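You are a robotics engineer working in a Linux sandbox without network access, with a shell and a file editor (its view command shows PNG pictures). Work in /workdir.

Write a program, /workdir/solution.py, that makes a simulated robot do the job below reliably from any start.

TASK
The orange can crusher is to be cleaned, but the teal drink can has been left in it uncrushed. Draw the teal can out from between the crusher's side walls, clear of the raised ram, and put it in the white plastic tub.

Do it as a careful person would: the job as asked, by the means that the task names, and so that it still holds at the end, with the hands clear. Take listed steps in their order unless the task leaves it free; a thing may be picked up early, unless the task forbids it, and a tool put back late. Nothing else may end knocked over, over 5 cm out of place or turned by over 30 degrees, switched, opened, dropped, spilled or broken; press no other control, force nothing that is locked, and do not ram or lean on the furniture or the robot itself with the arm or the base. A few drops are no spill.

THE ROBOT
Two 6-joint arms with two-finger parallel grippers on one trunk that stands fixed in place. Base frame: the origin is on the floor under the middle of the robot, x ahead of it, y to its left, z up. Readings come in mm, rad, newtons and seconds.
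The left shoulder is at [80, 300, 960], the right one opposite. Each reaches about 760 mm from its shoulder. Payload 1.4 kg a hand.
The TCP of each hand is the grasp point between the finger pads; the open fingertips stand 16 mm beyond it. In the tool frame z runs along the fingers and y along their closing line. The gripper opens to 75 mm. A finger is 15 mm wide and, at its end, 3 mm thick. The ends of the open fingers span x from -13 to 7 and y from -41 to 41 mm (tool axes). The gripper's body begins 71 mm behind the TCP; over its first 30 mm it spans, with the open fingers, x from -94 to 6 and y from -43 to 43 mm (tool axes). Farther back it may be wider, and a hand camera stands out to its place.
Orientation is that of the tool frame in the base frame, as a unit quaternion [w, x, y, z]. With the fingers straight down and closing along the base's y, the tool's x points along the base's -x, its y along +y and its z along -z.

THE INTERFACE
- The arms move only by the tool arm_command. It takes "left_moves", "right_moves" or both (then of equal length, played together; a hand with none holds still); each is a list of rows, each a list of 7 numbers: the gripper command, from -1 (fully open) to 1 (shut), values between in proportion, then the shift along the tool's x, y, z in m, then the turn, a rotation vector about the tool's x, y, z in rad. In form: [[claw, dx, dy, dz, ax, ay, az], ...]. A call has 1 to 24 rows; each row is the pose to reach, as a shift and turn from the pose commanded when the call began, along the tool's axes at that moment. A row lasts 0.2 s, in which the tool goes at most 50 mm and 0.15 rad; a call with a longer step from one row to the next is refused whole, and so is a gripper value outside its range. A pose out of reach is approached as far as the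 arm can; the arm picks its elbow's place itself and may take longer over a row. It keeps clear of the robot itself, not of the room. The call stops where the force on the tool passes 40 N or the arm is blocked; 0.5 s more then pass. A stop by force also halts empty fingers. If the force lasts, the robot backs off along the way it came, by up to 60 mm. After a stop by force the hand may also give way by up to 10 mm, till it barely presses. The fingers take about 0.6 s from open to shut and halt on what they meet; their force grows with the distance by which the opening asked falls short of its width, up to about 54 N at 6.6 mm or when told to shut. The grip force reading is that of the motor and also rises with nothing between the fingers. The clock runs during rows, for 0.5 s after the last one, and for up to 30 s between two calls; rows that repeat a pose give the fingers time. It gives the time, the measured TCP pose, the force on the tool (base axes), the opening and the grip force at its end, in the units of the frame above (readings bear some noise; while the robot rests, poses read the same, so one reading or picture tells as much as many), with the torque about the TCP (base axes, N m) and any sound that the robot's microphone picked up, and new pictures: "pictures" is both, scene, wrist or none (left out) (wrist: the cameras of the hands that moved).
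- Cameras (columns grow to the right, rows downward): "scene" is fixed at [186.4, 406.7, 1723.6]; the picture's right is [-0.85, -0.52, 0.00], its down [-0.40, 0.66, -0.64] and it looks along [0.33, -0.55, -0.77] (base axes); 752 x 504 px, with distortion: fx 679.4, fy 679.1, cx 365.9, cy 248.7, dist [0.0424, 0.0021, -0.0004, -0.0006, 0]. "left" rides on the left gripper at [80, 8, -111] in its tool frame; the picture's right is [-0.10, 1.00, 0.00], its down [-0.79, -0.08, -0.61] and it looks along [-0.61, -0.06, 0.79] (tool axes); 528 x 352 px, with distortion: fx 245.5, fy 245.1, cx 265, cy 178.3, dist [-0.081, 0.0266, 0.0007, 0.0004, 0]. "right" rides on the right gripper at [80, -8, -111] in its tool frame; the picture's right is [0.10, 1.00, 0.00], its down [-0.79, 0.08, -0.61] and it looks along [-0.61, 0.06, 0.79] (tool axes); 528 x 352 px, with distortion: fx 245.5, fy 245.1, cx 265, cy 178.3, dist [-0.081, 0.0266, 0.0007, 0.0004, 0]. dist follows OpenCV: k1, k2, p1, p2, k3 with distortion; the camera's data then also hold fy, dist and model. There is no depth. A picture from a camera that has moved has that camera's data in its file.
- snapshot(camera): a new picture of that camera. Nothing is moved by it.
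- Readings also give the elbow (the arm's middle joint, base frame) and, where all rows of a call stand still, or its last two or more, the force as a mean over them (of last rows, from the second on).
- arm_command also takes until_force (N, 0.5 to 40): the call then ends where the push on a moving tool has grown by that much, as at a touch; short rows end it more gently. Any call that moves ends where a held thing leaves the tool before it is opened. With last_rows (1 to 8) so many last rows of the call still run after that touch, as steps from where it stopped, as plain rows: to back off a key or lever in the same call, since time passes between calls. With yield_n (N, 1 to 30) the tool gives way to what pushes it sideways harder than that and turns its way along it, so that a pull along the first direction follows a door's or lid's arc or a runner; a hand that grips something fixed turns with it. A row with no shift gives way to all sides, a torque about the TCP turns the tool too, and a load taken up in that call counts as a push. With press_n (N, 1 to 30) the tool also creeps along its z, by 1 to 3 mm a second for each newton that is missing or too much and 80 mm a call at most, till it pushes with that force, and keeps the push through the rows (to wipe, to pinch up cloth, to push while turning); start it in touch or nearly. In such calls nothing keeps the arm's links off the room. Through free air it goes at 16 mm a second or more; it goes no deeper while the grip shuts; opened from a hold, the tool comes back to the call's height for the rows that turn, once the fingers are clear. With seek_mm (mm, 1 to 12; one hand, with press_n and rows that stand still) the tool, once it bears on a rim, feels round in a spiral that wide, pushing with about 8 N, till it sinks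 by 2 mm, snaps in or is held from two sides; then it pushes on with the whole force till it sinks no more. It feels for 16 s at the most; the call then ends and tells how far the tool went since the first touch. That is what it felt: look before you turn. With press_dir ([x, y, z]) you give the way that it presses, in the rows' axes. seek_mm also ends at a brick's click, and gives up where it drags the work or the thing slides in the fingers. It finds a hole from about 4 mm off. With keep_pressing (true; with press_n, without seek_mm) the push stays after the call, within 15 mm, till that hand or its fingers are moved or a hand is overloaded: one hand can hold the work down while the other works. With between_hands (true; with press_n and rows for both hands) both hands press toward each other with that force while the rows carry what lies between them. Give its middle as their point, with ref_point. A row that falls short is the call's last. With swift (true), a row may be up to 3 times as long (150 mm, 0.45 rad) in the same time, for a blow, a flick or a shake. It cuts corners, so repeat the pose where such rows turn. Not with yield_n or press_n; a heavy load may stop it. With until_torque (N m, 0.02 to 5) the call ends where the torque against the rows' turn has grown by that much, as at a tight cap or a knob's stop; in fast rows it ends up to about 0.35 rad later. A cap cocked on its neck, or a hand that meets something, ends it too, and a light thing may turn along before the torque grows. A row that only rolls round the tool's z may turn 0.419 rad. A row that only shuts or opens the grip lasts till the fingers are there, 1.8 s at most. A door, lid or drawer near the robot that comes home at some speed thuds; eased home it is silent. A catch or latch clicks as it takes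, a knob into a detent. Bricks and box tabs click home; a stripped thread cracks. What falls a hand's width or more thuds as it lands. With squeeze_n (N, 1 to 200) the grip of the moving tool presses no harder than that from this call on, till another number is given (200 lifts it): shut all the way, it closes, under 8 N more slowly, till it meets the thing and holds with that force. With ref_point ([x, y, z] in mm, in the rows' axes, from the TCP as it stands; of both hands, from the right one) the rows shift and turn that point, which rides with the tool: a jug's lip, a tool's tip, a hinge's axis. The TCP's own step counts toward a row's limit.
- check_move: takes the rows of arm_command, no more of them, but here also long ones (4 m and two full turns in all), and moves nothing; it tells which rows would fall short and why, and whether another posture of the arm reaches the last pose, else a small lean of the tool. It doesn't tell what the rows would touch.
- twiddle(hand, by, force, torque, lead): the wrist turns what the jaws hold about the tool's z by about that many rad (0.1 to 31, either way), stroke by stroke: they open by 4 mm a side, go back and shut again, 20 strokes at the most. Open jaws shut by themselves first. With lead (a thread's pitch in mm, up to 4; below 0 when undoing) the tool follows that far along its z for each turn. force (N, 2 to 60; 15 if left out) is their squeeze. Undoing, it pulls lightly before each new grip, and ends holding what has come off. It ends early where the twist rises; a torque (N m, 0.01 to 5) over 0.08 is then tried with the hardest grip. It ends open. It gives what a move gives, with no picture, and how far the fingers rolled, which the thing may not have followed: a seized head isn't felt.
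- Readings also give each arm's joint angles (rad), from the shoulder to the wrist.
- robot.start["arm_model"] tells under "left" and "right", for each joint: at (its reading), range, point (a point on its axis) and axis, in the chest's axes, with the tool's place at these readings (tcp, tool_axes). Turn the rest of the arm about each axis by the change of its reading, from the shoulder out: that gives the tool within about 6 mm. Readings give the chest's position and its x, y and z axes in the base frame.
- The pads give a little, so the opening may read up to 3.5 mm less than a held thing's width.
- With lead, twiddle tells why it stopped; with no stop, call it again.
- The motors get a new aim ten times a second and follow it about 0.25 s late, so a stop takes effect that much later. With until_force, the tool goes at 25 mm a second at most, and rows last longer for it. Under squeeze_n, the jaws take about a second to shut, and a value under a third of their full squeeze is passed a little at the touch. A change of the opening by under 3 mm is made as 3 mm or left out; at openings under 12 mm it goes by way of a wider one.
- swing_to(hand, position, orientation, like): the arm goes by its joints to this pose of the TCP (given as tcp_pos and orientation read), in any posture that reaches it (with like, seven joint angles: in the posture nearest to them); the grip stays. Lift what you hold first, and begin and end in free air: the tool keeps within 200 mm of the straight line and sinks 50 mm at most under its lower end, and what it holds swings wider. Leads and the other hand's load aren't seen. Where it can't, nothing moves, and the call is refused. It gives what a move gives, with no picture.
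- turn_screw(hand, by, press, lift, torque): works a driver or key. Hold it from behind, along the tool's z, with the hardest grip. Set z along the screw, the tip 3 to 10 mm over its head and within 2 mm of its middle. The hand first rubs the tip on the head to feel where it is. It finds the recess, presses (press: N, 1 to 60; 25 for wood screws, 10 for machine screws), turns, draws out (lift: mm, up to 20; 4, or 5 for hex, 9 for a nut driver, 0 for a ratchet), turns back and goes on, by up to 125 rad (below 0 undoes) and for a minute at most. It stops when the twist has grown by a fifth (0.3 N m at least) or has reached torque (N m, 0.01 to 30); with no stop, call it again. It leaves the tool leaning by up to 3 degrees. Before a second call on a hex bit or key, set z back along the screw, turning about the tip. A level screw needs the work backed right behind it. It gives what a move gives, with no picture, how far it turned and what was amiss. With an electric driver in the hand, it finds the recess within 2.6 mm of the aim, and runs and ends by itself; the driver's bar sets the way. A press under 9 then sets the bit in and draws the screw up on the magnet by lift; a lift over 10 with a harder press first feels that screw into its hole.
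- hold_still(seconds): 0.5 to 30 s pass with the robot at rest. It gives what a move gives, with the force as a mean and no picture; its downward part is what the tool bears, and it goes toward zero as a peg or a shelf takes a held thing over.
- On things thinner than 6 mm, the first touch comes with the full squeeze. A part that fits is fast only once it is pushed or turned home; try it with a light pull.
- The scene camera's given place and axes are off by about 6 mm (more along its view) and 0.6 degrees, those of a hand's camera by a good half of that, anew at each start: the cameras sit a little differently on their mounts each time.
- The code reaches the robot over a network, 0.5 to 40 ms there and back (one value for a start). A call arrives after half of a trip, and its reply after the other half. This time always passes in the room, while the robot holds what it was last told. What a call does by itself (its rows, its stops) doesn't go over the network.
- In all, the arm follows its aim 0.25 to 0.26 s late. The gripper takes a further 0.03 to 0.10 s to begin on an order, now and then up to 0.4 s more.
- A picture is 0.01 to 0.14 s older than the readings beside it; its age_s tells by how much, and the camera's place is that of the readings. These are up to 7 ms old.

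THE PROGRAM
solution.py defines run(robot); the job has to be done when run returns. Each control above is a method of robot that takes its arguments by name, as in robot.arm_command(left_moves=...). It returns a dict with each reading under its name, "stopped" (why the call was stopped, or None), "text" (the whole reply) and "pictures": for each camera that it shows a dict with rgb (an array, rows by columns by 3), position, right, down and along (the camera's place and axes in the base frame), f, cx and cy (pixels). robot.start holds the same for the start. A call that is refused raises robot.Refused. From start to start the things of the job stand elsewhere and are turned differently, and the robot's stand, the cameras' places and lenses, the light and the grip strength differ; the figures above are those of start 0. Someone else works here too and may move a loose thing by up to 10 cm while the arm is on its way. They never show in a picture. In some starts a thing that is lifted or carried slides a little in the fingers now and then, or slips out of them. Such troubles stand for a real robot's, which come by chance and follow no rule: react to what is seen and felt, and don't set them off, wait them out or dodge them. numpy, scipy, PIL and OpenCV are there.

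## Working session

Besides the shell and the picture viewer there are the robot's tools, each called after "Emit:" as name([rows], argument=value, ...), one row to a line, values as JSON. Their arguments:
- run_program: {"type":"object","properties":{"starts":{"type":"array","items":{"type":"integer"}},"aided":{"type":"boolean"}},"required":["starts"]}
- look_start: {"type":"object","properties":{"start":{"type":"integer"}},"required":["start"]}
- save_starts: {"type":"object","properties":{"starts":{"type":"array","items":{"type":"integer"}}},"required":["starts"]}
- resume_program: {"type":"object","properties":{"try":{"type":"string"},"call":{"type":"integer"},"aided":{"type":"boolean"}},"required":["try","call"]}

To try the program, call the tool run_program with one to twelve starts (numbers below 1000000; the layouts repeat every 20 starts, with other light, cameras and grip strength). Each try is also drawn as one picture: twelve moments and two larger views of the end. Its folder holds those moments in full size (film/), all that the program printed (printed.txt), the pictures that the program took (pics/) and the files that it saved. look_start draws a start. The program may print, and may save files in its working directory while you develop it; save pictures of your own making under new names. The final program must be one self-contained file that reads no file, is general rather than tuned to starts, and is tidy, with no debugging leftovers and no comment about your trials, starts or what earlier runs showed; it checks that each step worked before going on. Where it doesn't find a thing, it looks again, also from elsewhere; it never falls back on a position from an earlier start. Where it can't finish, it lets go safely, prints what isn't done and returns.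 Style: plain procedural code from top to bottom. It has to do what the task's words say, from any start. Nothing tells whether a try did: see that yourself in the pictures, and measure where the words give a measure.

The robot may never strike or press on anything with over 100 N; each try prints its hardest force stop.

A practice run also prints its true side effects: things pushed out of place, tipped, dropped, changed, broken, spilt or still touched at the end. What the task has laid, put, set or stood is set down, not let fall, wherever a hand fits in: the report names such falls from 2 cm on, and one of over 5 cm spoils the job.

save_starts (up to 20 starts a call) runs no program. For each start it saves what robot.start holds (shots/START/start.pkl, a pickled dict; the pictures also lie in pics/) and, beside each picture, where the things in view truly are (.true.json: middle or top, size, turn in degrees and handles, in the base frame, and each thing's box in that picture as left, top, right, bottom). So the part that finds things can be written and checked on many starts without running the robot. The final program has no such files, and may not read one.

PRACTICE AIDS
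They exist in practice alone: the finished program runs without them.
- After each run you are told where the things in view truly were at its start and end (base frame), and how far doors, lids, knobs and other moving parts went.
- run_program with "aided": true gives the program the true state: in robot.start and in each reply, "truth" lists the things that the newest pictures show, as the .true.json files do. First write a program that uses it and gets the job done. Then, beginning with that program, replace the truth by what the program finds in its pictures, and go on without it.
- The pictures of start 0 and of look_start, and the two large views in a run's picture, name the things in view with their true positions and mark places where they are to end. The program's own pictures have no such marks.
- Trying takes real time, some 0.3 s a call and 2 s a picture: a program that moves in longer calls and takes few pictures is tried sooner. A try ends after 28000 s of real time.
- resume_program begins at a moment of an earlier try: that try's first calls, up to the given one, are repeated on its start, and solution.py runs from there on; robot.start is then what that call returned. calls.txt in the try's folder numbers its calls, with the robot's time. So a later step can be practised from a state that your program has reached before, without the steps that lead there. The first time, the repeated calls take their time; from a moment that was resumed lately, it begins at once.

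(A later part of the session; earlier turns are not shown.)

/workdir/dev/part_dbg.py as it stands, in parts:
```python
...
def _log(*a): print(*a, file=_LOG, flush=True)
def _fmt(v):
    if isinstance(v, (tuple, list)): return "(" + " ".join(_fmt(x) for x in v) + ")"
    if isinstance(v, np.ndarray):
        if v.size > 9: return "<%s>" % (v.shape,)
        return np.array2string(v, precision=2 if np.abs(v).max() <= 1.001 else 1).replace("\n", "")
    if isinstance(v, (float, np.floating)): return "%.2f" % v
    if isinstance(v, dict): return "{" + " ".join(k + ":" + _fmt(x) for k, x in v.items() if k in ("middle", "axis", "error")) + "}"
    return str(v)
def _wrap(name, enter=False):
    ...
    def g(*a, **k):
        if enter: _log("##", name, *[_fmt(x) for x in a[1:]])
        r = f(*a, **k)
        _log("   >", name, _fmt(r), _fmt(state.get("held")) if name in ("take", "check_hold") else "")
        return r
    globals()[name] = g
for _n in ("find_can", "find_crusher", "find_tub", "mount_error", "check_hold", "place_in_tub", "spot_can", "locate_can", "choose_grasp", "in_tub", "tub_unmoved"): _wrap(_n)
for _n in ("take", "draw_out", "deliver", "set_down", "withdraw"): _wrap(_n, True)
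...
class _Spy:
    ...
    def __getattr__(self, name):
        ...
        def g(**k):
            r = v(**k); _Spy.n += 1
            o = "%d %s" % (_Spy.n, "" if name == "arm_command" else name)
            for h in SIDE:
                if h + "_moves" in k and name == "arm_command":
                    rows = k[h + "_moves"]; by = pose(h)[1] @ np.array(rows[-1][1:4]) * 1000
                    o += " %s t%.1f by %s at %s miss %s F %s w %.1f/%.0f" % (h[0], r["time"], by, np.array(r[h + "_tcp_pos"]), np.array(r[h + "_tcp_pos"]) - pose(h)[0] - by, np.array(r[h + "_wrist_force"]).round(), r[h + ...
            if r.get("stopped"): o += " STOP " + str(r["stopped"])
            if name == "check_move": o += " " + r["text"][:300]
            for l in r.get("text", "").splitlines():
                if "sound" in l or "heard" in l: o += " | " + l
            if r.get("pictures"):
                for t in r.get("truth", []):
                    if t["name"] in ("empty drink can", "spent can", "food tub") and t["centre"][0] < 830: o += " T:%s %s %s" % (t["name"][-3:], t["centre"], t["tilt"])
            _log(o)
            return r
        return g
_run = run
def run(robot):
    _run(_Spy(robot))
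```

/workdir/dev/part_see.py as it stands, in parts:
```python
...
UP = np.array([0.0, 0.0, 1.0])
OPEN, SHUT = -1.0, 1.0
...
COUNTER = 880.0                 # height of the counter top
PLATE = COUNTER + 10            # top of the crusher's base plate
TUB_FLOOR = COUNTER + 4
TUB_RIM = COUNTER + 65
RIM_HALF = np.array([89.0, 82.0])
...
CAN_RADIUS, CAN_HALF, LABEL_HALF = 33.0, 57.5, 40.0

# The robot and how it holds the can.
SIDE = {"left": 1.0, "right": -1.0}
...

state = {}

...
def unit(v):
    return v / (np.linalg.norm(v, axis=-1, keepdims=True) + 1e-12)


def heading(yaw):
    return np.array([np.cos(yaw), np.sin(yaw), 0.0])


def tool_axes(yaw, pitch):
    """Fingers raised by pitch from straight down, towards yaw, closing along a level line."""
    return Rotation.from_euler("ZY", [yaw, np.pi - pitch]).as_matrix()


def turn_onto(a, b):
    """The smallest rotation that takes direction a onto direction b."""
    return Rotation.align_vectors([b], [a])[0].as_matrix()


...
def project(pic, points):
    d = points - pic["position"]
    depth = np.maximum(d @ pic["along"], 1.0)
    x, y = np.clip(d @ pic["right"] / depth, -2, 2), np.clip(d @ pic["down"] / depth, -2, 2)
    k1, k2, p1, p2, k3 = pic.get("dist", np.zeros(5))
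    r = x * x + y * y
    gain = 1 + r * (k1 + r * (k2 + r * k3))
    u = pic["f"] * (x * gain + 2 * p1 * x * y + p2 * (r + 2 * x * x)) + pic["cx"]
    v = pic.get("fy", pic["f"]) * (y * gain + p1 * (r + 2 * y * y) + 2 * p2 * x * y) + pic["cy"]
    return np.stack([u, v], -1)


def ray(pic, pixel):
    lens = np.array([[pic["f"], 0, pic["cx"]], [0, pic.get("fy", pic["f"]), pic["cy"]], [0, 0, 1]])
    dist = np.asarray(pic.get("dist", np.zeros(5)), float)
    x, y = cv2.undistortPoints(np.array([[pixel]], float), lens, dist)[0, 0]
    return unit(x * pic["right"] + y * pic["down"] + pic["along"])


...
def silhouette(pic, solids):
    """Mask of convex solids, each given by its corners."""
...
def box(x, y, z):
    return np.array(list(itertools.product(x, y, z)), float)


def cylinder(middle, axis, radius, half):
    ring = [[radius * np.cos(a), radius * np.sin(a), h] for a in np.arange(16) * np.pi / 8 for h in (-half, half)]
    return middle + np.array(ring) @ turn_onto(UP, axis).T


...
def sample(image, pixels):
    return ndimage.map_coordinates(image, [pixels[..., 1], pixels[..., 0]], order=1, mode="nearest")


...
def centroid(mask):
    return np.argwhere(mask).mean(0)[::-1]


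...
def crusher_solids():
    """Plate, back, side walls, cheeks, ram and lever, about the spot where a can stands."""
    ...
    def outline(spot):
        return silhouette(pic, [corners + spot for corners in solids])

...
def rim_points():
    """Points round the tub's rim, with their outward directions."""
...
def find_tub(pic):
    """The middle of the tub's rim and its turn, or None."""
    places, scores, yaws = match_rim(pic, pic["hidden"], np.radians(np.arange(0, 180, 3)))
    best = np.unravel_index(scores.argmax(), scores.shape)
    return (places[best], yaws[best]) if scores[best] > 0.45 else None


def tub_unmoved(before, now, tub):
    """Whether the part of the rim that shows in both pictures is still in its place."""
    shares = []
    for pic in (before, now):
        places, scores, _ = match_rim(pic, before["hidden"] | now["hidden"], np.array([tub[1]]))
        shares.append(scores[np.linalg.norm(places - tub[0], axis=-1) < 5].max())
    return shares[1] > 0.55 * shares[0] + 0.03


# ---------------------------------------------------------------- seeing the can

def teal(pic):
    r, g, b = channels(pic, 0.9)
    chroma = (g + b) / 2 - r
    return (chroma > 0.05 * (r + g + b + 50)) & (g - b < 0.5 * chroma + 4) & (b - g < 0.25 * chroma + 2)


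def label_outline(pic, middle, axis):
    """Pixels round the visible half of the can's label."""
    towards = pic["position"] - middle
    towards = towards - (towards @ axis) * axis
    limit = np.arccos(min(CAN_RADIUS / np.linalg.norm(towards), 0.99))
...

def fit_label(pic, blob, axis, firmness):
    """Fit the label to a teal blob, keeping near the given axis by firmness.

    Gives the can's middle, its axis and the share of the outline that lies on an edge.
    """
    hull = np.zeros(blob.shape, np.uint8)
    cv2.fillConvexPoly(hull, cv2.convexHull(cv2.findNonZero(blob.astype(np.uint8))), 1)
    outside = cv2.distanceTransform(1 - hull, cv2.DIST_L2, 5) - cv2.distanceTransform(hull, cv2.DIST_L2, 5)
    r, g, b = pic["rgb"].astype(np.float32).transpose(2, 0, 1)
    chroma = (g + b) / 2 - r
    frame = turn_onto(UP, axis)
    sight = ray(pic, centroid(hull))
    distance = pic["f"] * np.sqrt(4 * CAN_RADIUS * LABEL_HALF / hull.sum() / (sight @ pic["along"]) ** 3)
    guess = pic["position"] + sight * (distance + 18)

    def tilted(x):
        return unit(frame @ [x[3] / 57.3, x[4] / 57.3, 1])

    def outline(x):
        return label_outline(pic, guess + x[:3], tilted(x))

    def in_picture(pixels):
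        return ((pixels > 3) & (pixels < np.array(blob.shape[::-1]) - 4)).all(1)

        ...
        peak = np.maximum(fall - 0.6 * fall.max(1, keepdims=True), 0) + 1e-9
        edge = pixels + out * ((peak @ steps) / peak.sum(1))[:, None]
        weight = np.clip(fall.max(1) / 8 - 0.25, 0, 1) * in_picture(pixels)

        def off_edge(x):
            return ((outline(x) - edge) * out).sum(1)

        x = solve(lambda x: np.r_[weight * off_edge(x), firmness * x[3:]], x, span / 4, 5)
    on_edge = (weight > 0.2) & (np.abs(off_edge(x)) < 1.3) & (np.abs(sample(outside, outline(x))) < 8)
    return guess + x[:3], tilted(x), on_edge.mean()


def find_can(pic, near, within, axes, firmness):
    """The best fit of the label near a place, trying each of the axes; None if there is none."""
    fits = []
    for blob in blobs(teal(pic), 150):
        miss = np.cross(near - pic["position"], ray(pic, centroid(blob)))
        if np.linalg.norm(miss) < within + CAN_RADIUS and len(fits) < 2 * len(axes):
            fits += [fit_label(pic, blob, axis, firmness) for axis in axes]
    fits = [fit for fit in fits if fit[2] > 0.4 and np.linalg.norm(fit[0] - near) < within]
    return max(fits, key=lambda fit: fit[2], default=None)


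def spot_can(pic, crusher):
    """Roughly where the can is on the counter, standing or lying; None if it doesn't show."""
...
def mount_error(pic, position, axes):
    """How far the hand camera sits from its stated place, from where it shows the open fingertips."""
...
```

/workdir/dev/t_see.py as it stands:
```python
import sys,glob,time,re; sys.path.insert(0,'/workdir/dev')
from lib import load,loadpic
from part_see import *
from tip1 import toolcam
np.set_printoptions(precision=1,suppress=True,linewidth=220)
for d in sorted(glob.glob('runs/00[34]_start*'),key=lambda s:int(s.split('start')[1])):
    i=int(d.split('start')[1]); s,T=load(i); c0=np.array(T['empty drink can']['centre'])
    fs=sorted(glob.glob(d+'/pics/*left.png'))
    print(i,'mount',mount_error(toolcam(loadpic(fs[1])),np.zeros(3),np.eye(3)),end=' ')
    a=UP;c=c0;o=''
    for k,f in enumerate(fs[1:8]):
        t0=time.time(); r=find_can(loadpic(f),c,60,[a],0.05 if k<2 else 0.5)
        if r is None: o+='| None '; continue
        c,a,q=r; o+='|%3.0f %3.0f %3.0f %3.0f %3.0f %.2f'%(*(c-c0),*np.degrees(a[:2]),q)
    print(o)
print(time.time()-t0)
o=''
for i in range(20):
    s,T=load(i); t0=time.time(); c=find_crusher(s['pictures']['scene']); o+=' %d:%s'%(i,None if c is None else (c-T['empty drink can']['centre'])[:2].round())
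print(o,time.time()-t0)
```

View /workdir/dev/a.png

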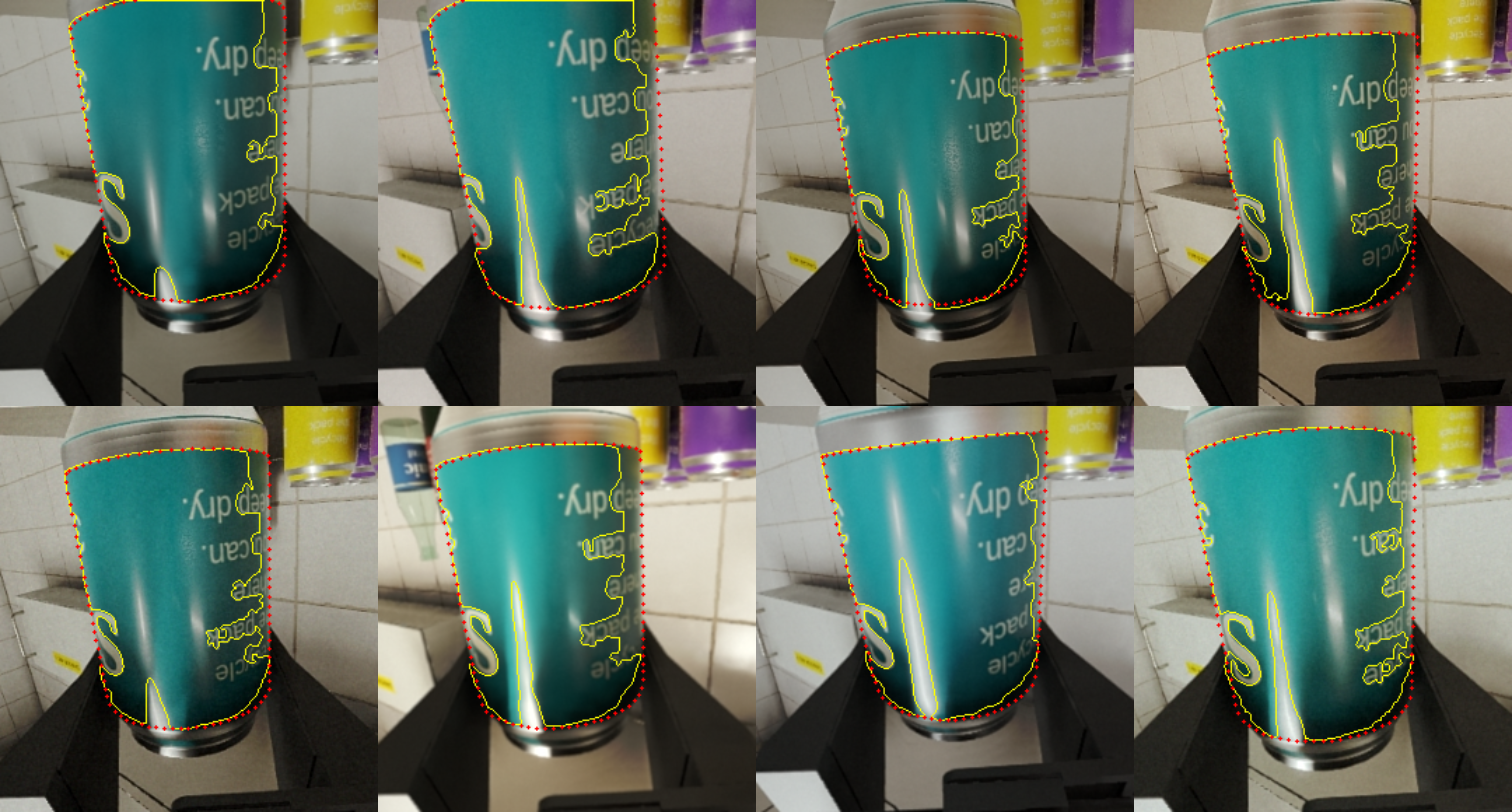

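```bash
cd /workdir; python3 - <<'EOF'
p='/workdir/dev/part_see.py'; s=open(p).read()
s=s.replace('''def fit_label(pic, blob, axis, firmness):
    """Fit the label to a teal blob, keeping near the given axis by firmness.

    Gives the can's middle, its axis and the share of the outline that lies on an edge.
''','''def fit_label(pic, blob, near, axis, firmness):
    """Fit the label to a teal blob, starting as far off as near and keeping to the axis by firmness.

    Gives the can's middle, its axis and the share of the outline that the picture bears out.
''')
s=s.replace('''    sight = ray(pic, centroid(hull))
    distance = pic["f"] * np.sqrt(4 * CAN_RADIUS * LABEL_HALF / hull.sum() / (sight @ pic["along"]) ** 3)
    guess = pic["position"] + sight * (distance + 18)
''','''    guess = pic["position"] + ray(pic, centroid(hull)) * np.linalg.norm(near - pic["position"])
''')
s=s.replace('''    on_edge = (weight > 0.2) & (np.abs(off_edge(x)) < 1.3) & (np.abs(sample(outside, outline(x))) < 8)
    return guess + x[:3], tilted(x), on_edge.mean()''','''    shown, off_hull = in_picture(outline(x)), np.abs(sample(outside, outline(x)) - 0.5)
    borne_out = (weight > 0.2) & (np.abs(off_edge(x)) < 1.3) & (off_hull < 8) | (off_hull < 1.8)
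    return guess + x[:3], tilted(x), (borne_out & shown).sum() / max(shown.sum(), 0.8 * len(shown))''')
s=s.replace('fit_label(pic, blob, axis, firmness) for axis','fit_label(pic, blob, near, axis, firmness) for axis')
s=s.replace('''    return shares[1] > 0.55 * shares[0] + 0.03''','''    return shares[0] < 0.08 or shares[1] > 0.55 * shares[0]''')
s=s.replace('if scores[best] > 0.45 else None','if scores[best] > 0.5 else None')
a=s.index('# The robot and how it holds the can.'); b=s.index('state = {}')
s=s[:a]+'''# The robot. Points on the hand are in tool axes.
SIDE = {"left": 1.0, "right": -1.0}
FINGERTIPS = np.array([[4.0, -39.5, 16.0], [4.0, 39.5, 16.0]])
PALM, WRIST = np.array([-44.0, 0.0, -100.0]), np.array([-44.0, 0.0, -240.0])

# How the can is held, standing and lying: the fingers' pitch from straight down, the grip's place
# ahead of and above the can's middle, and how far from its first axis the arm carries it steadily.
# The flat pitch and high grip take the fingers under the ram and over side walls and rim.
STANDING = {"pitch": np.radians(75), "grip": (0.0, 26.0), "reach": 704.0}
LYING = {"pitch": np.radians(50), "grip": (-12.0, 4.0), "reach": 625.0}
SQUEEZE = 15.0                              # N, light enough for an empty can
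GAPS = (150, 105, 70, 42, 22, 0)            # before the can, where the hand stops to look
DRAW = 62.0                                 # takes the whole can out from between the side walls
CARRY = TUB_RIM + 26                        # height of the can's foot on its way
TRAVEL = COUNTER + 180                      # height of an empty hand over the counter
HALFWAY = np.array([10.0, -130.0, -10.0])   # from the crusher: free counter that both hands reach

'''+s[b:]
s=s.replace('''# ---------------------------------------------------------------- seeing the can
''','''# ---------------------------------------------------------------- seeing the can

def stance(axis):
    return STANDING if abs(axis[2]) > 0.7 else LYING


def depth(axis):
    """How far the can's lowest point lies below its middle."""
    upright = min(abs(axis[2]), 1.0)
    return CAN_HALF * upright + (CAN_RADIUS - 7 * upright) * np.sqrt(1 - upright ** 2)

''').replace("    depth = np.maximum(d @ pic[\"along\"], 1.0)\n    x, y = np.clip(d @ pic[\"right\"] / depth, -2, 2), np.clip(d @ pic[\"down\"] / depth, -2, 2)","    z = np.maximum(d @ pic[\"along\"], 1.0)\n    x, y = np.clip(d @ pic[\"right\"] / z, -2, 2), np.clip(d @ pic[\"down\"] / z, -2, 2)")
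s=s.replace('''def turn_onto(a, b):''','''def turn_about_up(yaw):
    return Rotation.from_euler("z", yaw).as_matrix()


def turn_onto(a, b):''')
s=s.replace('''    return middle + np.array(ring) @ turn_onto(UP, axis).T''','''    return middle + np.array(ring) @ turn_onto(UP, axis).T''')
open(p,'w').write(s)
EOF
cat > dev/part_act.py <<'EOF'


# ---------------------------------------------------------------- moving

def pose(hand):
    reading = state["reading"]
    turn = Rotation.from_quat(np.roll(reading[hand + "_orientation"], -1))
    return np.array(reading[hand + "_tcp_pos"], float), turn.as_matrix()


def arm_base(hand):
    return np.array([60.0, 300.0 * SIDE[hand], 960.0])


def bearing(hand, place):
    """Direction and distance of a place from the arm's first axis."""
    x, y = place[:2] - arm_base(hand)[:2]
    return np.arctan2(y, x), np.hypot(x, y)


def step_to(hand, position, axes):
    """The shift in m and the turn, along the tool's axes, that lead to a pose."""
    now, now_axes = pose(hand)
    return np.r_[(position - now) @ now_axes / 1000, Rotation.from_matrix(now_axes.T @ axes).as_rotvec()]


def as_rows(hand, steps):
    return {hand + "_moves": [[state["claw"][hand], *map(float, step)] for step in steps]}


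def go(robot, hand, position, axes, pace=28, **options):
    """Move a hand straight to a pose, easing in and out, pace mm a row; False if it was stopped."""
    step = step_to(hand, position, axes)
    length, angle = 1000 * np.linalg.norm(step[:3]), np.linalg.norm(step[3:])
    if length > 700 or angle > 2.1:
        state["reading"] = robot.arm_command(**as_rows(hand, np.outer(np.arange(1, 25) / 48, step)))
        return not state["reading"]["stopped"] and go(robot, hand, position, axes, pace, **options)
    count = np.clip(np.ceil(max(length / pace, angle / 0.08)), 2, 24)
    shares = (1 - np.cos(np.arange(1, count + 1) * np.pi / count)) / 2
    state["reading"] = robot.arm_command(**as_rows(hand, np.outer(shares, step)), **options)
    return not state["reading"]["stopped"]


def shift(robot, hand, by, **options):
    position, axes = pose(hand)
    return go(robot, hand, position + by, axes, **options)


def grip(robot, hand, claw):
    state["claw"][hand] = claw
    state["reading"] = robot.arm_command(**as_rows(hand, np.zeros((2, 6))), squeeze_n=SQUEEZE)


def holding(hand):
    return state["claw"][hand] == SHUT and 52 < state["reading"][hand + "_grip_width"] < 71


def rest(robot, hand, aside):
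    """Keep a hand short of the counter, either ahead of its shoulder or out to the side."""
    if aside:
        position, axes = np.array([270, 480 * SIDE[hand], 930]), tool_axes(0.7 * SIDE[hand], 0.2)
    else:
        position, axes = np.array([330, 300 * SIDE[hand], 960]), tool_axes(0, 0.7)
    if not go(robot, hand, position, axes) and not go(robot, hand, position, axes, pace=12):
        raise RuntimeError(f"the {hand} arm is blocked")


def way_in(hand, position):
    """The points by which a hand gets from before the counter to a position, over the things on it."""
    if position[0] < state["crusher"][0] - 100:
        return []
    yaw, distance = bearing(hand, position)
    above = np.r_[position[:2], max(position[2], TRAVEL)]
    return [above - max(distance - 400, 0) * heading(yaw), above]


def withdraw(robot, hand):
    """Open the fingers, draw them off backwards and bring the hand to rest."""
    grip(robot, hand, OPEN)
    shift(robot, hand, 25 * UP - 60 * pose(hand)[1][:, 2], pace=12)
    position, axes = pose(hand)
    for point in way_in(hand, position)[::-1]:
        go(robot, hand, point, axes)
    rest(robot, hand, hand == "right")


# ---------------------------------------------------------------- looking

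def arm_solids():
    solids = []
    for hand in SIDE:
        position, axes = pose(hand)
        joints = [arm_base(hand), np.array(state["reading"][hand + "_elbow"]),
                  position + axes @ WRIST, position + axes @ PALM]
        for a, b in zip(joints, joints[1:]):
            solids.append(cylinder((a + b) / 2, unit(b - a), 45, np.linalg.norm(b - a) / 2 + 30))
        if holding(hand):
            middle, axis = position + axes @ state["held"]["middle"], axes @ state["held"]["axis"]
            solids.append(cylinder(middle, axis, CAN_RADIUS + 10, CAN_HALF + 5))
    return solids


def picture(robot, camera):
    """The camera's picture from the last move, or a new one if that had none."""
    pictures = state["reading"].get("pictures") or {}
    pic = dict(pictures.get(camera) or robot.snapshot(camera=camera)["pictures"][camera])
    if state["mount"].get(camera):
        pic["position"] = pic["position"] + pose(camera)[1] @ np.median(state["mount"][camera], 0)
    pic["hidden"] = silhouette(pic, arm_solids() if camera == "scene" else [])
    return pic


def look_for(robot, name, finder):
    """Try the scene camera, again with the left arm aside, then the hand cameras from above.

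    Gives what was found and the picture that shows it.
    """
    pic = picture(robot, "scene")
    found = finder(pic)
    if found is None:
        rest(robot, "left", True)
        pic = picture(robot, "scene")
        found = finder(pic)
        rest(robot, "left", False)
    for hand, y in (("right", -170), ("left", 150), ("left", -10), ("right", -330)):
        if found is None:
            go(robot, hand, np.array([340, y, 1130]), tool_axes(0, 0.35), pictures="wrist")
            pic = picture(robot, hand)
            found = finder(pic)
            rest(robot, hand, hand == "right")
    if found is None:
        raise RuntimeError(f"no camera shows the {name}")
    return found, pic


def tub_in_place(robot):
    """Check that the tub is where it was last seen, or find it anew; False if the arm hides too much."""
    pic = picture(robot, "scene")
    if tub_unmoved(state["tub picture"], pic, state["tub"]):
        return True
    tub = find_tub(pic)
    if tub is not None:
        state["tub"], state["tub picture"] = tub, pic
    return tub is not None


# ---------------------------------------------------------------- taking the can

def on_plate(place):
    x, y, _ = place - state["crusher"]
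    return -75 < x < 70 and abs(y) < 58


def grasp_pose(middle, axis, yaw, gap):
    """The hand's pose a gap short of gripping the can; it leans with the can as the hand sees it."""
    hold = stance(axis)
    axes = tool_axes(yaw, hold["pitch"])
    true_axis, way = (UP, heading(yaw)) if hold is STANDING else (heading(yaw), axes[:, 2])
    tilt = turn_onto(true_axis, axis * np.sign(axis @ true_axis))
    return middle + tilt @ (hold["grip"][0] * heading(yaw) + hold["grip"][1] * UP - gap * way), tilt @ axes


def close_in(robot, hand, middle, axis, yaw):
    """Steer the open fingers round the can with a look at every step, starting over if it is moved.

    Gives the can's middle and axis as this arm sees them, or None.
    """
    position, axes = grasp_pose(middle, axis, yaw, GAPS[0])
    if not all(go(robot, hand, point, axes) for point in way_in(hand, position)):
        return None
    across, drift, sightings = heading(yaw + np.pi / 2), 0.0, []
    for _ in range(3 * len(GAPS)):
        gap = GAPS[len(sightings)]
        position, axes = grasp_pose(middle + drift * across, axis, yaw, gap)
        if not go(robot, hand, position, axes, pace=28 if gap > 100 else 10, pictures="wrist"):
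            return None
        error = mount_error(state["reading"]["pictures"][hand], *pose(hand)) if gap > 60 else None
        if error is not None:
            state["mount"][hand].append(error)
        end_on = stance(axis) is LYING and gap < 60
        seen = (middle, axis) if end_on else find_can(picture(robot, hand), middle, 140, [axis], 0.05 if gap > 100 else 0.5)
        if seen is None or seen[1] @ axis < 0.93:
            return None
        moved = np.linalg.norm(seen[0] - middle) > (18 if sightings else 45)
        middle, axis = seen[:2]
        if moved:
            shift(robot, hand, grasp_pose(middle, axis, yaw, GAPS[0])[0] - grasp_pose(middle, axis, yaw, gap)[0])
            drift, sightings = 0.0, []
            continue
        if gap == 0:
            return middle, axis
        sightings.append(middle)
        if len(sightings) > 2 and not end_on:
            slope = (middle - sightings[-3]) @ across / (GAPS[len(sightings) - 3] - gap)
            drift = np.clip(slope, -0.08, 0.08) * gap
    return None


def take(robot, hand, middle, axis, yaw, known):
    """Grip the can and note how it sits in the hand; False if that fails.

    Where the can's place is known, it also tells how this arm's readings differ from the scene camera.
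    """
    seen = close_in(robot, hand, middle, axis, yaw)
    if seen is None:
        return False
    grip(robot, hand, SHUT)
    position, axes = pose(hand)
    if known and np.linalg.norm((seen[0] - middle)[:2]) < 35:
        state["error"][:2] = (seen[0] - middle)[:2]
    state["error"][2] = seen[0][2] - depth(seen[1]) - (PLATE if on_plate(seen[0] - state["error"]) else COUNTER)
    state["held"] = {"middle": (seen[0] - position) @ axes * [1, 0, 1], "axis": seen[1] @ axes,
                     "axes": turn_about_up(-yaw) @ axes, "stance": stance(axis)}
    return holding(hand)


def check_hold(robot, hand):
    """See whether the can has slid in the fingers; False if it is gone."""
    held = state["held"]
    if holding(hand) and held["stance"] is STANDING:
        position, axes = pose(hand)
        seen = find_can(picture(robot, hand), position + axes @ held["middle"], 35, [axes @ held["axis"]], 0.2)
        if seen is not None:
            held["middle"], held["axis"] = (seen[0] - position) @ axes * [1, 0, 1], seen[1] @ axes
    return holding(hand)


def draw_out(robot, hand):
    """If the can is in the crusher, ease it off the plate and draw it straight out of the open front."""
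    position, axes = pose(hand)
    middle = position + axes @ state["held"]["middle"] - state["error"]
    if not on_plate(middle):
        return True
    out = max(middle[0] - state["crusher"][0] + DRAW, 0)
    return shift(robot, hand, 18 * UP, pace=8) and shift(robot, hand, -out * heading(0), pace=12) and holding(hand)


# ---------------------------------------------------------------- carrying and setting down

def pose_over(foot, yaw):
    """The hand's pose that brings the can's foot to a place given as the scene camera sees it."""
    held = state["held"]
    axes = turn_about_up(yaw) @ held["axes"]
    return foot + state["error"] + depth(axes @ held["axis"]) * UP - axes @ held["middle"], axes


def carry(robot, hand, place, yaw):
    """Carry the can over a place, high enough to clear the tub's rim; False if it is lost."""
    go(robot, hand, *pose_over(np.r_[place[:2], CARRY], yaw), pace=20, pictures="both")
    return check_hold(robot, hand)


def place_in_tub(hand, hold):
    """Where this hand is to put the can, and its yaw there; None if it doesn't reach that far.

    A standing can goes a little short of the middle, so that the hand camera passes outside the rim.
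    """
    middle, turn = state["tub"]
    yaw, distance = bearing(hand, middle + state["error"])
    rim = (rim_points()[0] @ heading(yaw - turn)[:2]).max()
    short = max(0.5 * (rim - 85) * (hold is STANDING), distance - hold["reach"], 0)
    if short > 0.6 * (rim - (65 if hold is STANDING else 80)):
        return None
    return np.r_[(middle - short * heading(yaw))[:2], TUB_FLOOR], yaw


def set_down(robot, hand, foot, yaw):
    """Lower the can till the hand no longer follows, then take the push off; False if it lands high."""
    position, axes = pose_over(foot, yaw)
    push, height = 0.0, pose(hand)[0][2] - position[2]
    for _ in range(20):
        down = np.clip(height - 14, 8, 22)
        free = go(robot, hand, position + (height - down) * UP, axes, pace=6)
        sunk, height = height - (pose(hand)[0][2] - position[2]), pose(hand)[0][2] - position[2]
        push = max((push if sunk < 3 else 0) + down - sunk, 0)
        if not holding(hand):
            return False
        if not free or push > (14 if height < 25 else 34):
            shift(robot, hand, 0.8 * push * UP, pace=8)
            return height < 25
    return False


def deliver(robot, hand):
    """Carry the held can to the tub and set it down in it.

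    If the tub is out of reach, or has been moved where the arm hides it, the can is set on the
    counter instead. Gives True if it now stands there.
    """
    position, axes = pose(hand)
    go(robot, hand, np.r_[position[:2], pose_over(CARRY * UP, 0)[0][2]], axes, pace=16, pictures="both")
    check_hold(robot, hand)
    over = None
    for _ in range(5):
        target = place_in_tub(hand, state["held"]["stance"]) if holding(hand) and tub_in_place(robot) else None
        if target is None:
            break
        if over is not None and np.linalg.norm(target[0] - over) < 5 and set_down(robot, hand, *target):
            return False
        if holding(hand):
            over = target[0]
            carry(robot, hand, *target)
    return set_aside(robot, hand) and state["held"]["stance"] is STANDING


def set_aside(robot, hand):
    """Set the held can on the counter between the crusher and the tub."""
    foot = state["crusher"] + HALFWAY
    return holding(hand) and carry(robot, hand, foot, 0.0) and set_down(robot, hand, foot, 0.0)


# ---------------------------------------------------------------- finding a way to a stray can

def hand_points():
    """Points all over the open hand, its wrist and its camera, in tool axes."""
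    fingers = [box((-13 - 81 * t, 7), (-43, 43), [16 - 87 * t]) for t in np.linspace(0, 1, 5)]
    body = box((-94, -44, 6), (-45, 0, 45), (-75, -105, -150, -195, -240))
    return np.vstack([*fingers, body, box((40, 67, 93), (-20, 20), (-124, -98))])


def has_room(position, axes):
    """Whether a hand in this pose keeps off the counter, the crusher, the tub and the back of the counter."""
    points = position + hand_points() @ axes.T
    local = points - state["crusher"]
    blocked = (local[:, 0] > -80) & (points[:, 2] < COUNTER + 6) | (local[:, 0] > 270)
    for corners in crusher_solids():
        blocked |= ((local > corners.min(0) - 8) & (local < corners.max(0) + 8)).all(1)
    middle, turn = state["tub"]
    blocked |= ((points - middle) @ turn_about_up(turn) * [[[1]], [[-1]]] < [*RIM_HALF + 6, 1e3]).all((0, 2)) & (points[:, 2] < TUB_RIM + 8)
    return not blocked.any()


def can_go(robot, hand, poses):
    """Whether the hand has room for a run of poses and the way in to them, and reaches them all."""
    poses = [(point, poses[0][1]) for point in way_in(hand, poses[0][0])] + poses
    if not all(has_room(a + t * (b - a), axes) for (a, axes), (b, _) in zip(poses, poses[1:]) for t in np.linspace(0, 1, 9)):
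        return False
    reply = robot.check_move(**as_rows(hand, [step_to(hand, *p) for p in poses]))
    return "short" not in reply["text"]


def examine(robot, place):
    """Look at a stray can from close by; gives its middle and axis."""
    for hand in sorted(SIDE, key=lambda hand: bearing(hand, place)[1]):
        yaw, distance = bearing(hand, place)
        position = place - max(120, distance - 540) * heading(yaw) + 135 * UP
        axes = tool_axes(yaw, 0.7)
        if can_go(robot, hand, [(position, axes)] * 2):
            for point in way_in(hand, position)[:1]:
                go(robot, hand, point, axes)
            go(robot, hand, position, axes, pictures="wrist")
            seen = find_can(picture(robot, hand), place, 120, [UP, *map(heading, np.arange(6) * np.pi / 6)], 0.1)
            withdraw(robot, hand)
            if seen is not None:
                axis = UP if stance(seen[1]) is STANDING else unit(seen[1] * [1, 1, 0])
                return np.r_[seen[0][:2], (PLATE if on_plate(seen[0]) else COUNTER) + depth(axis)], axis
    raise RuntimeError("no hand camera gets a good look at the can")


def choose_grasp(robot, middle, axis):
    """The hand and yaw for taking a stray can, by choice a hand that also reaches the tub."""
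    ways = []
    for hand in SIDE:
        straight = bearing(hand, middle)[0]
        if stance(axis) is LYING:
            yaws = [np.arctan2(*(axis * np.sign(axis @ heading(straight)))[1::-1])]
        else:
            yaws = [0.0] if on_plate(middle) else straight + np.radians(np.arange(-60, 61, 15))
        ways += [(abs(yaw - straight) + (place_in_tub(hand, stance(axis)) is None), hand, yaw) for yaw in yaws]
    for _, hand, yaw in sorted(ways):
        position, axes = grasp_pose(middle, axis, yaw, 0)
        if can_go(robot, hand, [grasp_pose(middle, axis, yaw, GAPS[0]), (position, axes), (position + 90 * UP, axes)]):
            return hand, yaw
    raise RuntimeError("the can lies where no hand can take it")


# ---------------------------------------------------------------- the job

def empty_crusher(robot):
    rest(robot, "right", True)
    rest(robot, "left", False)
    crusher = state["crusher"] = look_for(robot, "crusher", find_crusher)[0]
    state["tub"], state["tub picture"] = look_for(robot, "tub", find_tub)
    hand, middle, axis, yaw, known = "left", crusher + CAN_HALF * UP, UP, 0.0, True
    for _ in range(6):
        known = take(robot, hand, middle, axis, yaw, known) and draw_out(robot, hand) and deliver(robot, hand)
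        withdraw(robot, hand)
        state["tub"], state["tub picture"] = look_for(robot, "tub", find_tub)
        if known:
            hand, middle, axis = "right", crusher + HALFWAY + CAN_HALF * UP, UP
            yaw = bearing(hand, middle)[0]
            continue
        place, pic = look_for(robot, "can", lambda pic: spot_can(pic, crusher))
        if np.linalg.norm((place - (find_tub(pic) or state["tub"])[0])[:2]) < 75:
            return
        middle, axis = examine(robot, place)
        hand, yaw = choose_grasp(robot, middle, axis)
    raise RuntimeError("the can did not get there in six tries")


def run(robot):
    state.update(reading=robot.start, error=np.zeros(3),
                 claw={hand: OPEN for hand in SIDE}, mount={hand: [] for hand in SIDE})
    try:
        empty_crusher(robot)
        print("The teal can is in the tub.")
    except (RuntimeError, robot.Refused) as trouble:
        print(f"Not done: the teal can is not in the tub, as {trouble}.")
        for hand in SIDE:
            if holding(hand):
                set_aside(robot, hand)
                withdraw(robot, hand)
EOF
python3 - <<'EOF'
p='/workdir/dev/part_dbg.py'; s=open(p).read()
s=s.replace('''"in_tub", "tub_unmoved")''','''"examine", "tub_unmoved", "can_go")''').replace('''_fmt(state.get("held")) if name''','''_fmt(state.get("held")) + " err" + _fmt(state["error"]) if name''')
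s=s.replace('''r["text"][:300]''','''repr({a: b for a, b in r.items() if a != "pictures"})[:600]''')
s=s.replace('''            r = v(**k); _Spy.n += 1
''','''            if _DROP and name == "arm_command": k = _maybe_drop(self._r, k)
            r = v(**k); _Spy.n += 1
''')
s=s.replace('''_run = run
''','''_DROP = None
def _maybe_drop(robot, k):
    """Development only: lose the can part-way through the first long carry."""
    global _DROP
    for h in SIDE:
        rows = k.get(h + "_moves")
        if rows and holding(h) and np.linalg.norm(rows[-1][1:4]) > 0.13:
            rng = np.random.default_rng(int(abs(robot.start["pictures"]["scene"]["position"]).sum() * 10))
            n = max(2, int(len(rows) * rng.uniform(*_DROP))); _DROP = None
            rows = [list(r) for r in rows[:n + 3]]
            for r in rows[n - 1:]: r[0] = -1.0
            _log("!! induced drop at row", n)
            k = dict(k); k[h + "_moves"] = rows
    return k
_run = run
''')
open(p,'w').write(s)
EOF
cat > dev/build.sh <<'EOF'
#!/bin/bash
cd /workdir
cat dev/part_see.py dev/part_act.py > solution.py
if [ "$1" = dbg ]; then cat dev/part_dbg.py >> solution.py; [ -n "$2" ] && echo "$2" >> solution.py; fi
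python3 -m py_compile solution.py; wc -l solution.py; rm -rf __pycache__
EOF
sed -i 's/r=find_can(loadpic(f),c,60,\[a\],0.05 if k<2 else 0.5)/r=find_can(loadpic(f),c+(k==0)*np.array([70,60,0]),140,[a],0.05 if k<2 else 0.5)/; /^o=..$/,$d' dev/t_see.py; python3 dev/t_see.py | cut -c1-220
dev/build.sh dbg '_DROP = (0.3, 0.5)'
```

```text
0 mount [ 4.1  1.4 -3.9] |  5  -1  12  -1  -2 1.00|  7   1  12  -1  -2 1.00|  6   1  11  -2  -2 0.98|  5   1  11  -1  -2 0.85|  6   1  10  -1  -2 1.00|  6  -0  10  -1  -2 0.98|  7  -1  10  -2  -2 0.92
1 mount [-0.5 -0.3  5.7] | -5  -3  13  -2  -1 1.00| -5  -0  13  -2  -1 0.99| -6   0  12  -2  -1 0.94| -6   0  11  -2  -1 0.92| -6  -0  10  -2  -1 0.97| -5   0  10  -2  -1 0.97| -5  -1  10  -3  -1 0.79
2 mount [ 1.4  0.8 -0.7] |  3  -4   5  -0  -1 1.00|  3  -2   5   1  -1 0.97|  4  -1   5   0  -1 1.00|  4  -1   5  -1  -1 0.96|  3   0   5  -0  -1 1.00|  3   0   5  -0  -1 0.89|  5  -1   5  -1  -1 0.88
3 mount [1.9 0.6 0.4] |  9   7 -21   4  -3 1.00| 11   7 -19   3  -3 1.00| 10   6 -17   3  -3 0.96|  9   5 -15   4  -3 0.96| 10   5 -14   4  -2 0.99| 10   4 -12   4  -2 0.94| 11   4 -11   2  -2 0.90
4 mount [-0.4 -0.3  0.1] |  6   4  -1  -1   1 1.00|  6   4  -2   0   1 1.00|  5   3  -2   0   1 1.00|  5   2  -1   0   1 0.91|  4   2  -1   0   1 0.95|  5   1  -1   0   1 0.86|  5   2  -1  -1   1 0.88
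5 mount [-1.   3.3 -1.9] |  2  -5  16  -3   1 1.00|  1  -4  15  -2   1 0.99|  1  -4  13  -2   1 0.88|  0  -4  13  -2   1 0.90|  2  -5  12  -2   1 0.91|  2  -6  11  -3   1 0.79|  4  -9  12  -4   2 0.61
6 mount [ 1.6 -1.4 -2.6] |  4  -6  12  -2   2 1.00|  5  -3  12  -2   2 0.93|  5  -2  12  -2   1 0.94|  4  -2  12  -1   1 0.95|  4  -1  11  -1   1 0.99|  4  -1  11  -2   1 0.94|  5  -0  11  -3   1 0.90
7 mount [ 2.6  1.1 -2.3] |  3  -5  21  -4  -5 1.00|  1  -1  21  -2  -5 0.94|  2  -1  19  -3  -5 0.90|  1  -1  18  -2  -5 0.93|  1  -1  17  -3  -5 0.98|  2  -1  16  -3  -5 0.93|  3  -2  17  -4  -5 0.90
8 mount [-0.2  0.8  2.2] |  2  -7  -4   0   0 1.00|  3  -4  -5   2   0 0.98|  3  -2  -3   0   0 1.00|  3  -1  -2   0   0 1.00|  3   0  -2   0  -0 1.00|  3   1  -1   0   0 0.92|  5  -1  -1  -1   0 0.81
9 mount [ 0.6  2.9 -0.8] | -0 -11  16  -3   8 1.00|  0  -8  17  -2   8 0.98| -1  -8  17  -2   7 0.97| -0  -7  16  -2   7 0.99| -0  -6  15  -2   7 0.95| -0  -6  14  -2   7 0.88|  1  -9  15  -4   8 0.78
10 mount [-1.7  1.   7.2] | -2   0   2  -1   0 0.99| -1   1   2  -0   0 1.00| -3  -1   1  -0   1 0.98| -2  -1   2   0   0 0.96| -3  -3   2   0   1 0.96| -4  -2   1   1   0 0.97| -3  -4   2  -1   0 0.80
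11 mount [-8.1  3.4  3.6] | -4 -10   7  -3   7 1.00| -4  -7   6  -2   7 0.97| -4  -7   5  -2   6 0.98| -4  -6   5  -3   6 1.00| -4  -5   4  -3   6 0.89| -3  -5   3  -3   6 0.88| -1  -9   4  -4   6 0.79
12 mount [ 0.5  4.5 -1.7] |  9  -9 -21   3  -1 1.00| 11  -5 -19   5   0 0.96| 10  -4 -16   3   0 1.00| 11  -3 -15   3   0 1.00| 17  -3 -13   3  -0 0.92| 16  -3  -9   3   1 0.96| 16  -6  -9   3   1 0.85
13 mount [-0.4 -4.3  1.5] | -5  -5  20  -2   1 0.99| -5  -2  18  -0   1 0.97| -3   1  18  -4   0 1.00| -4   3  18  -3   0 1.00| -4   5  16  -3  -0 0.99| -4   5  15  -3  -0 0.92| -3   9  15  -4  -0 0.81
0.026851892471313477
869 solution.py
```

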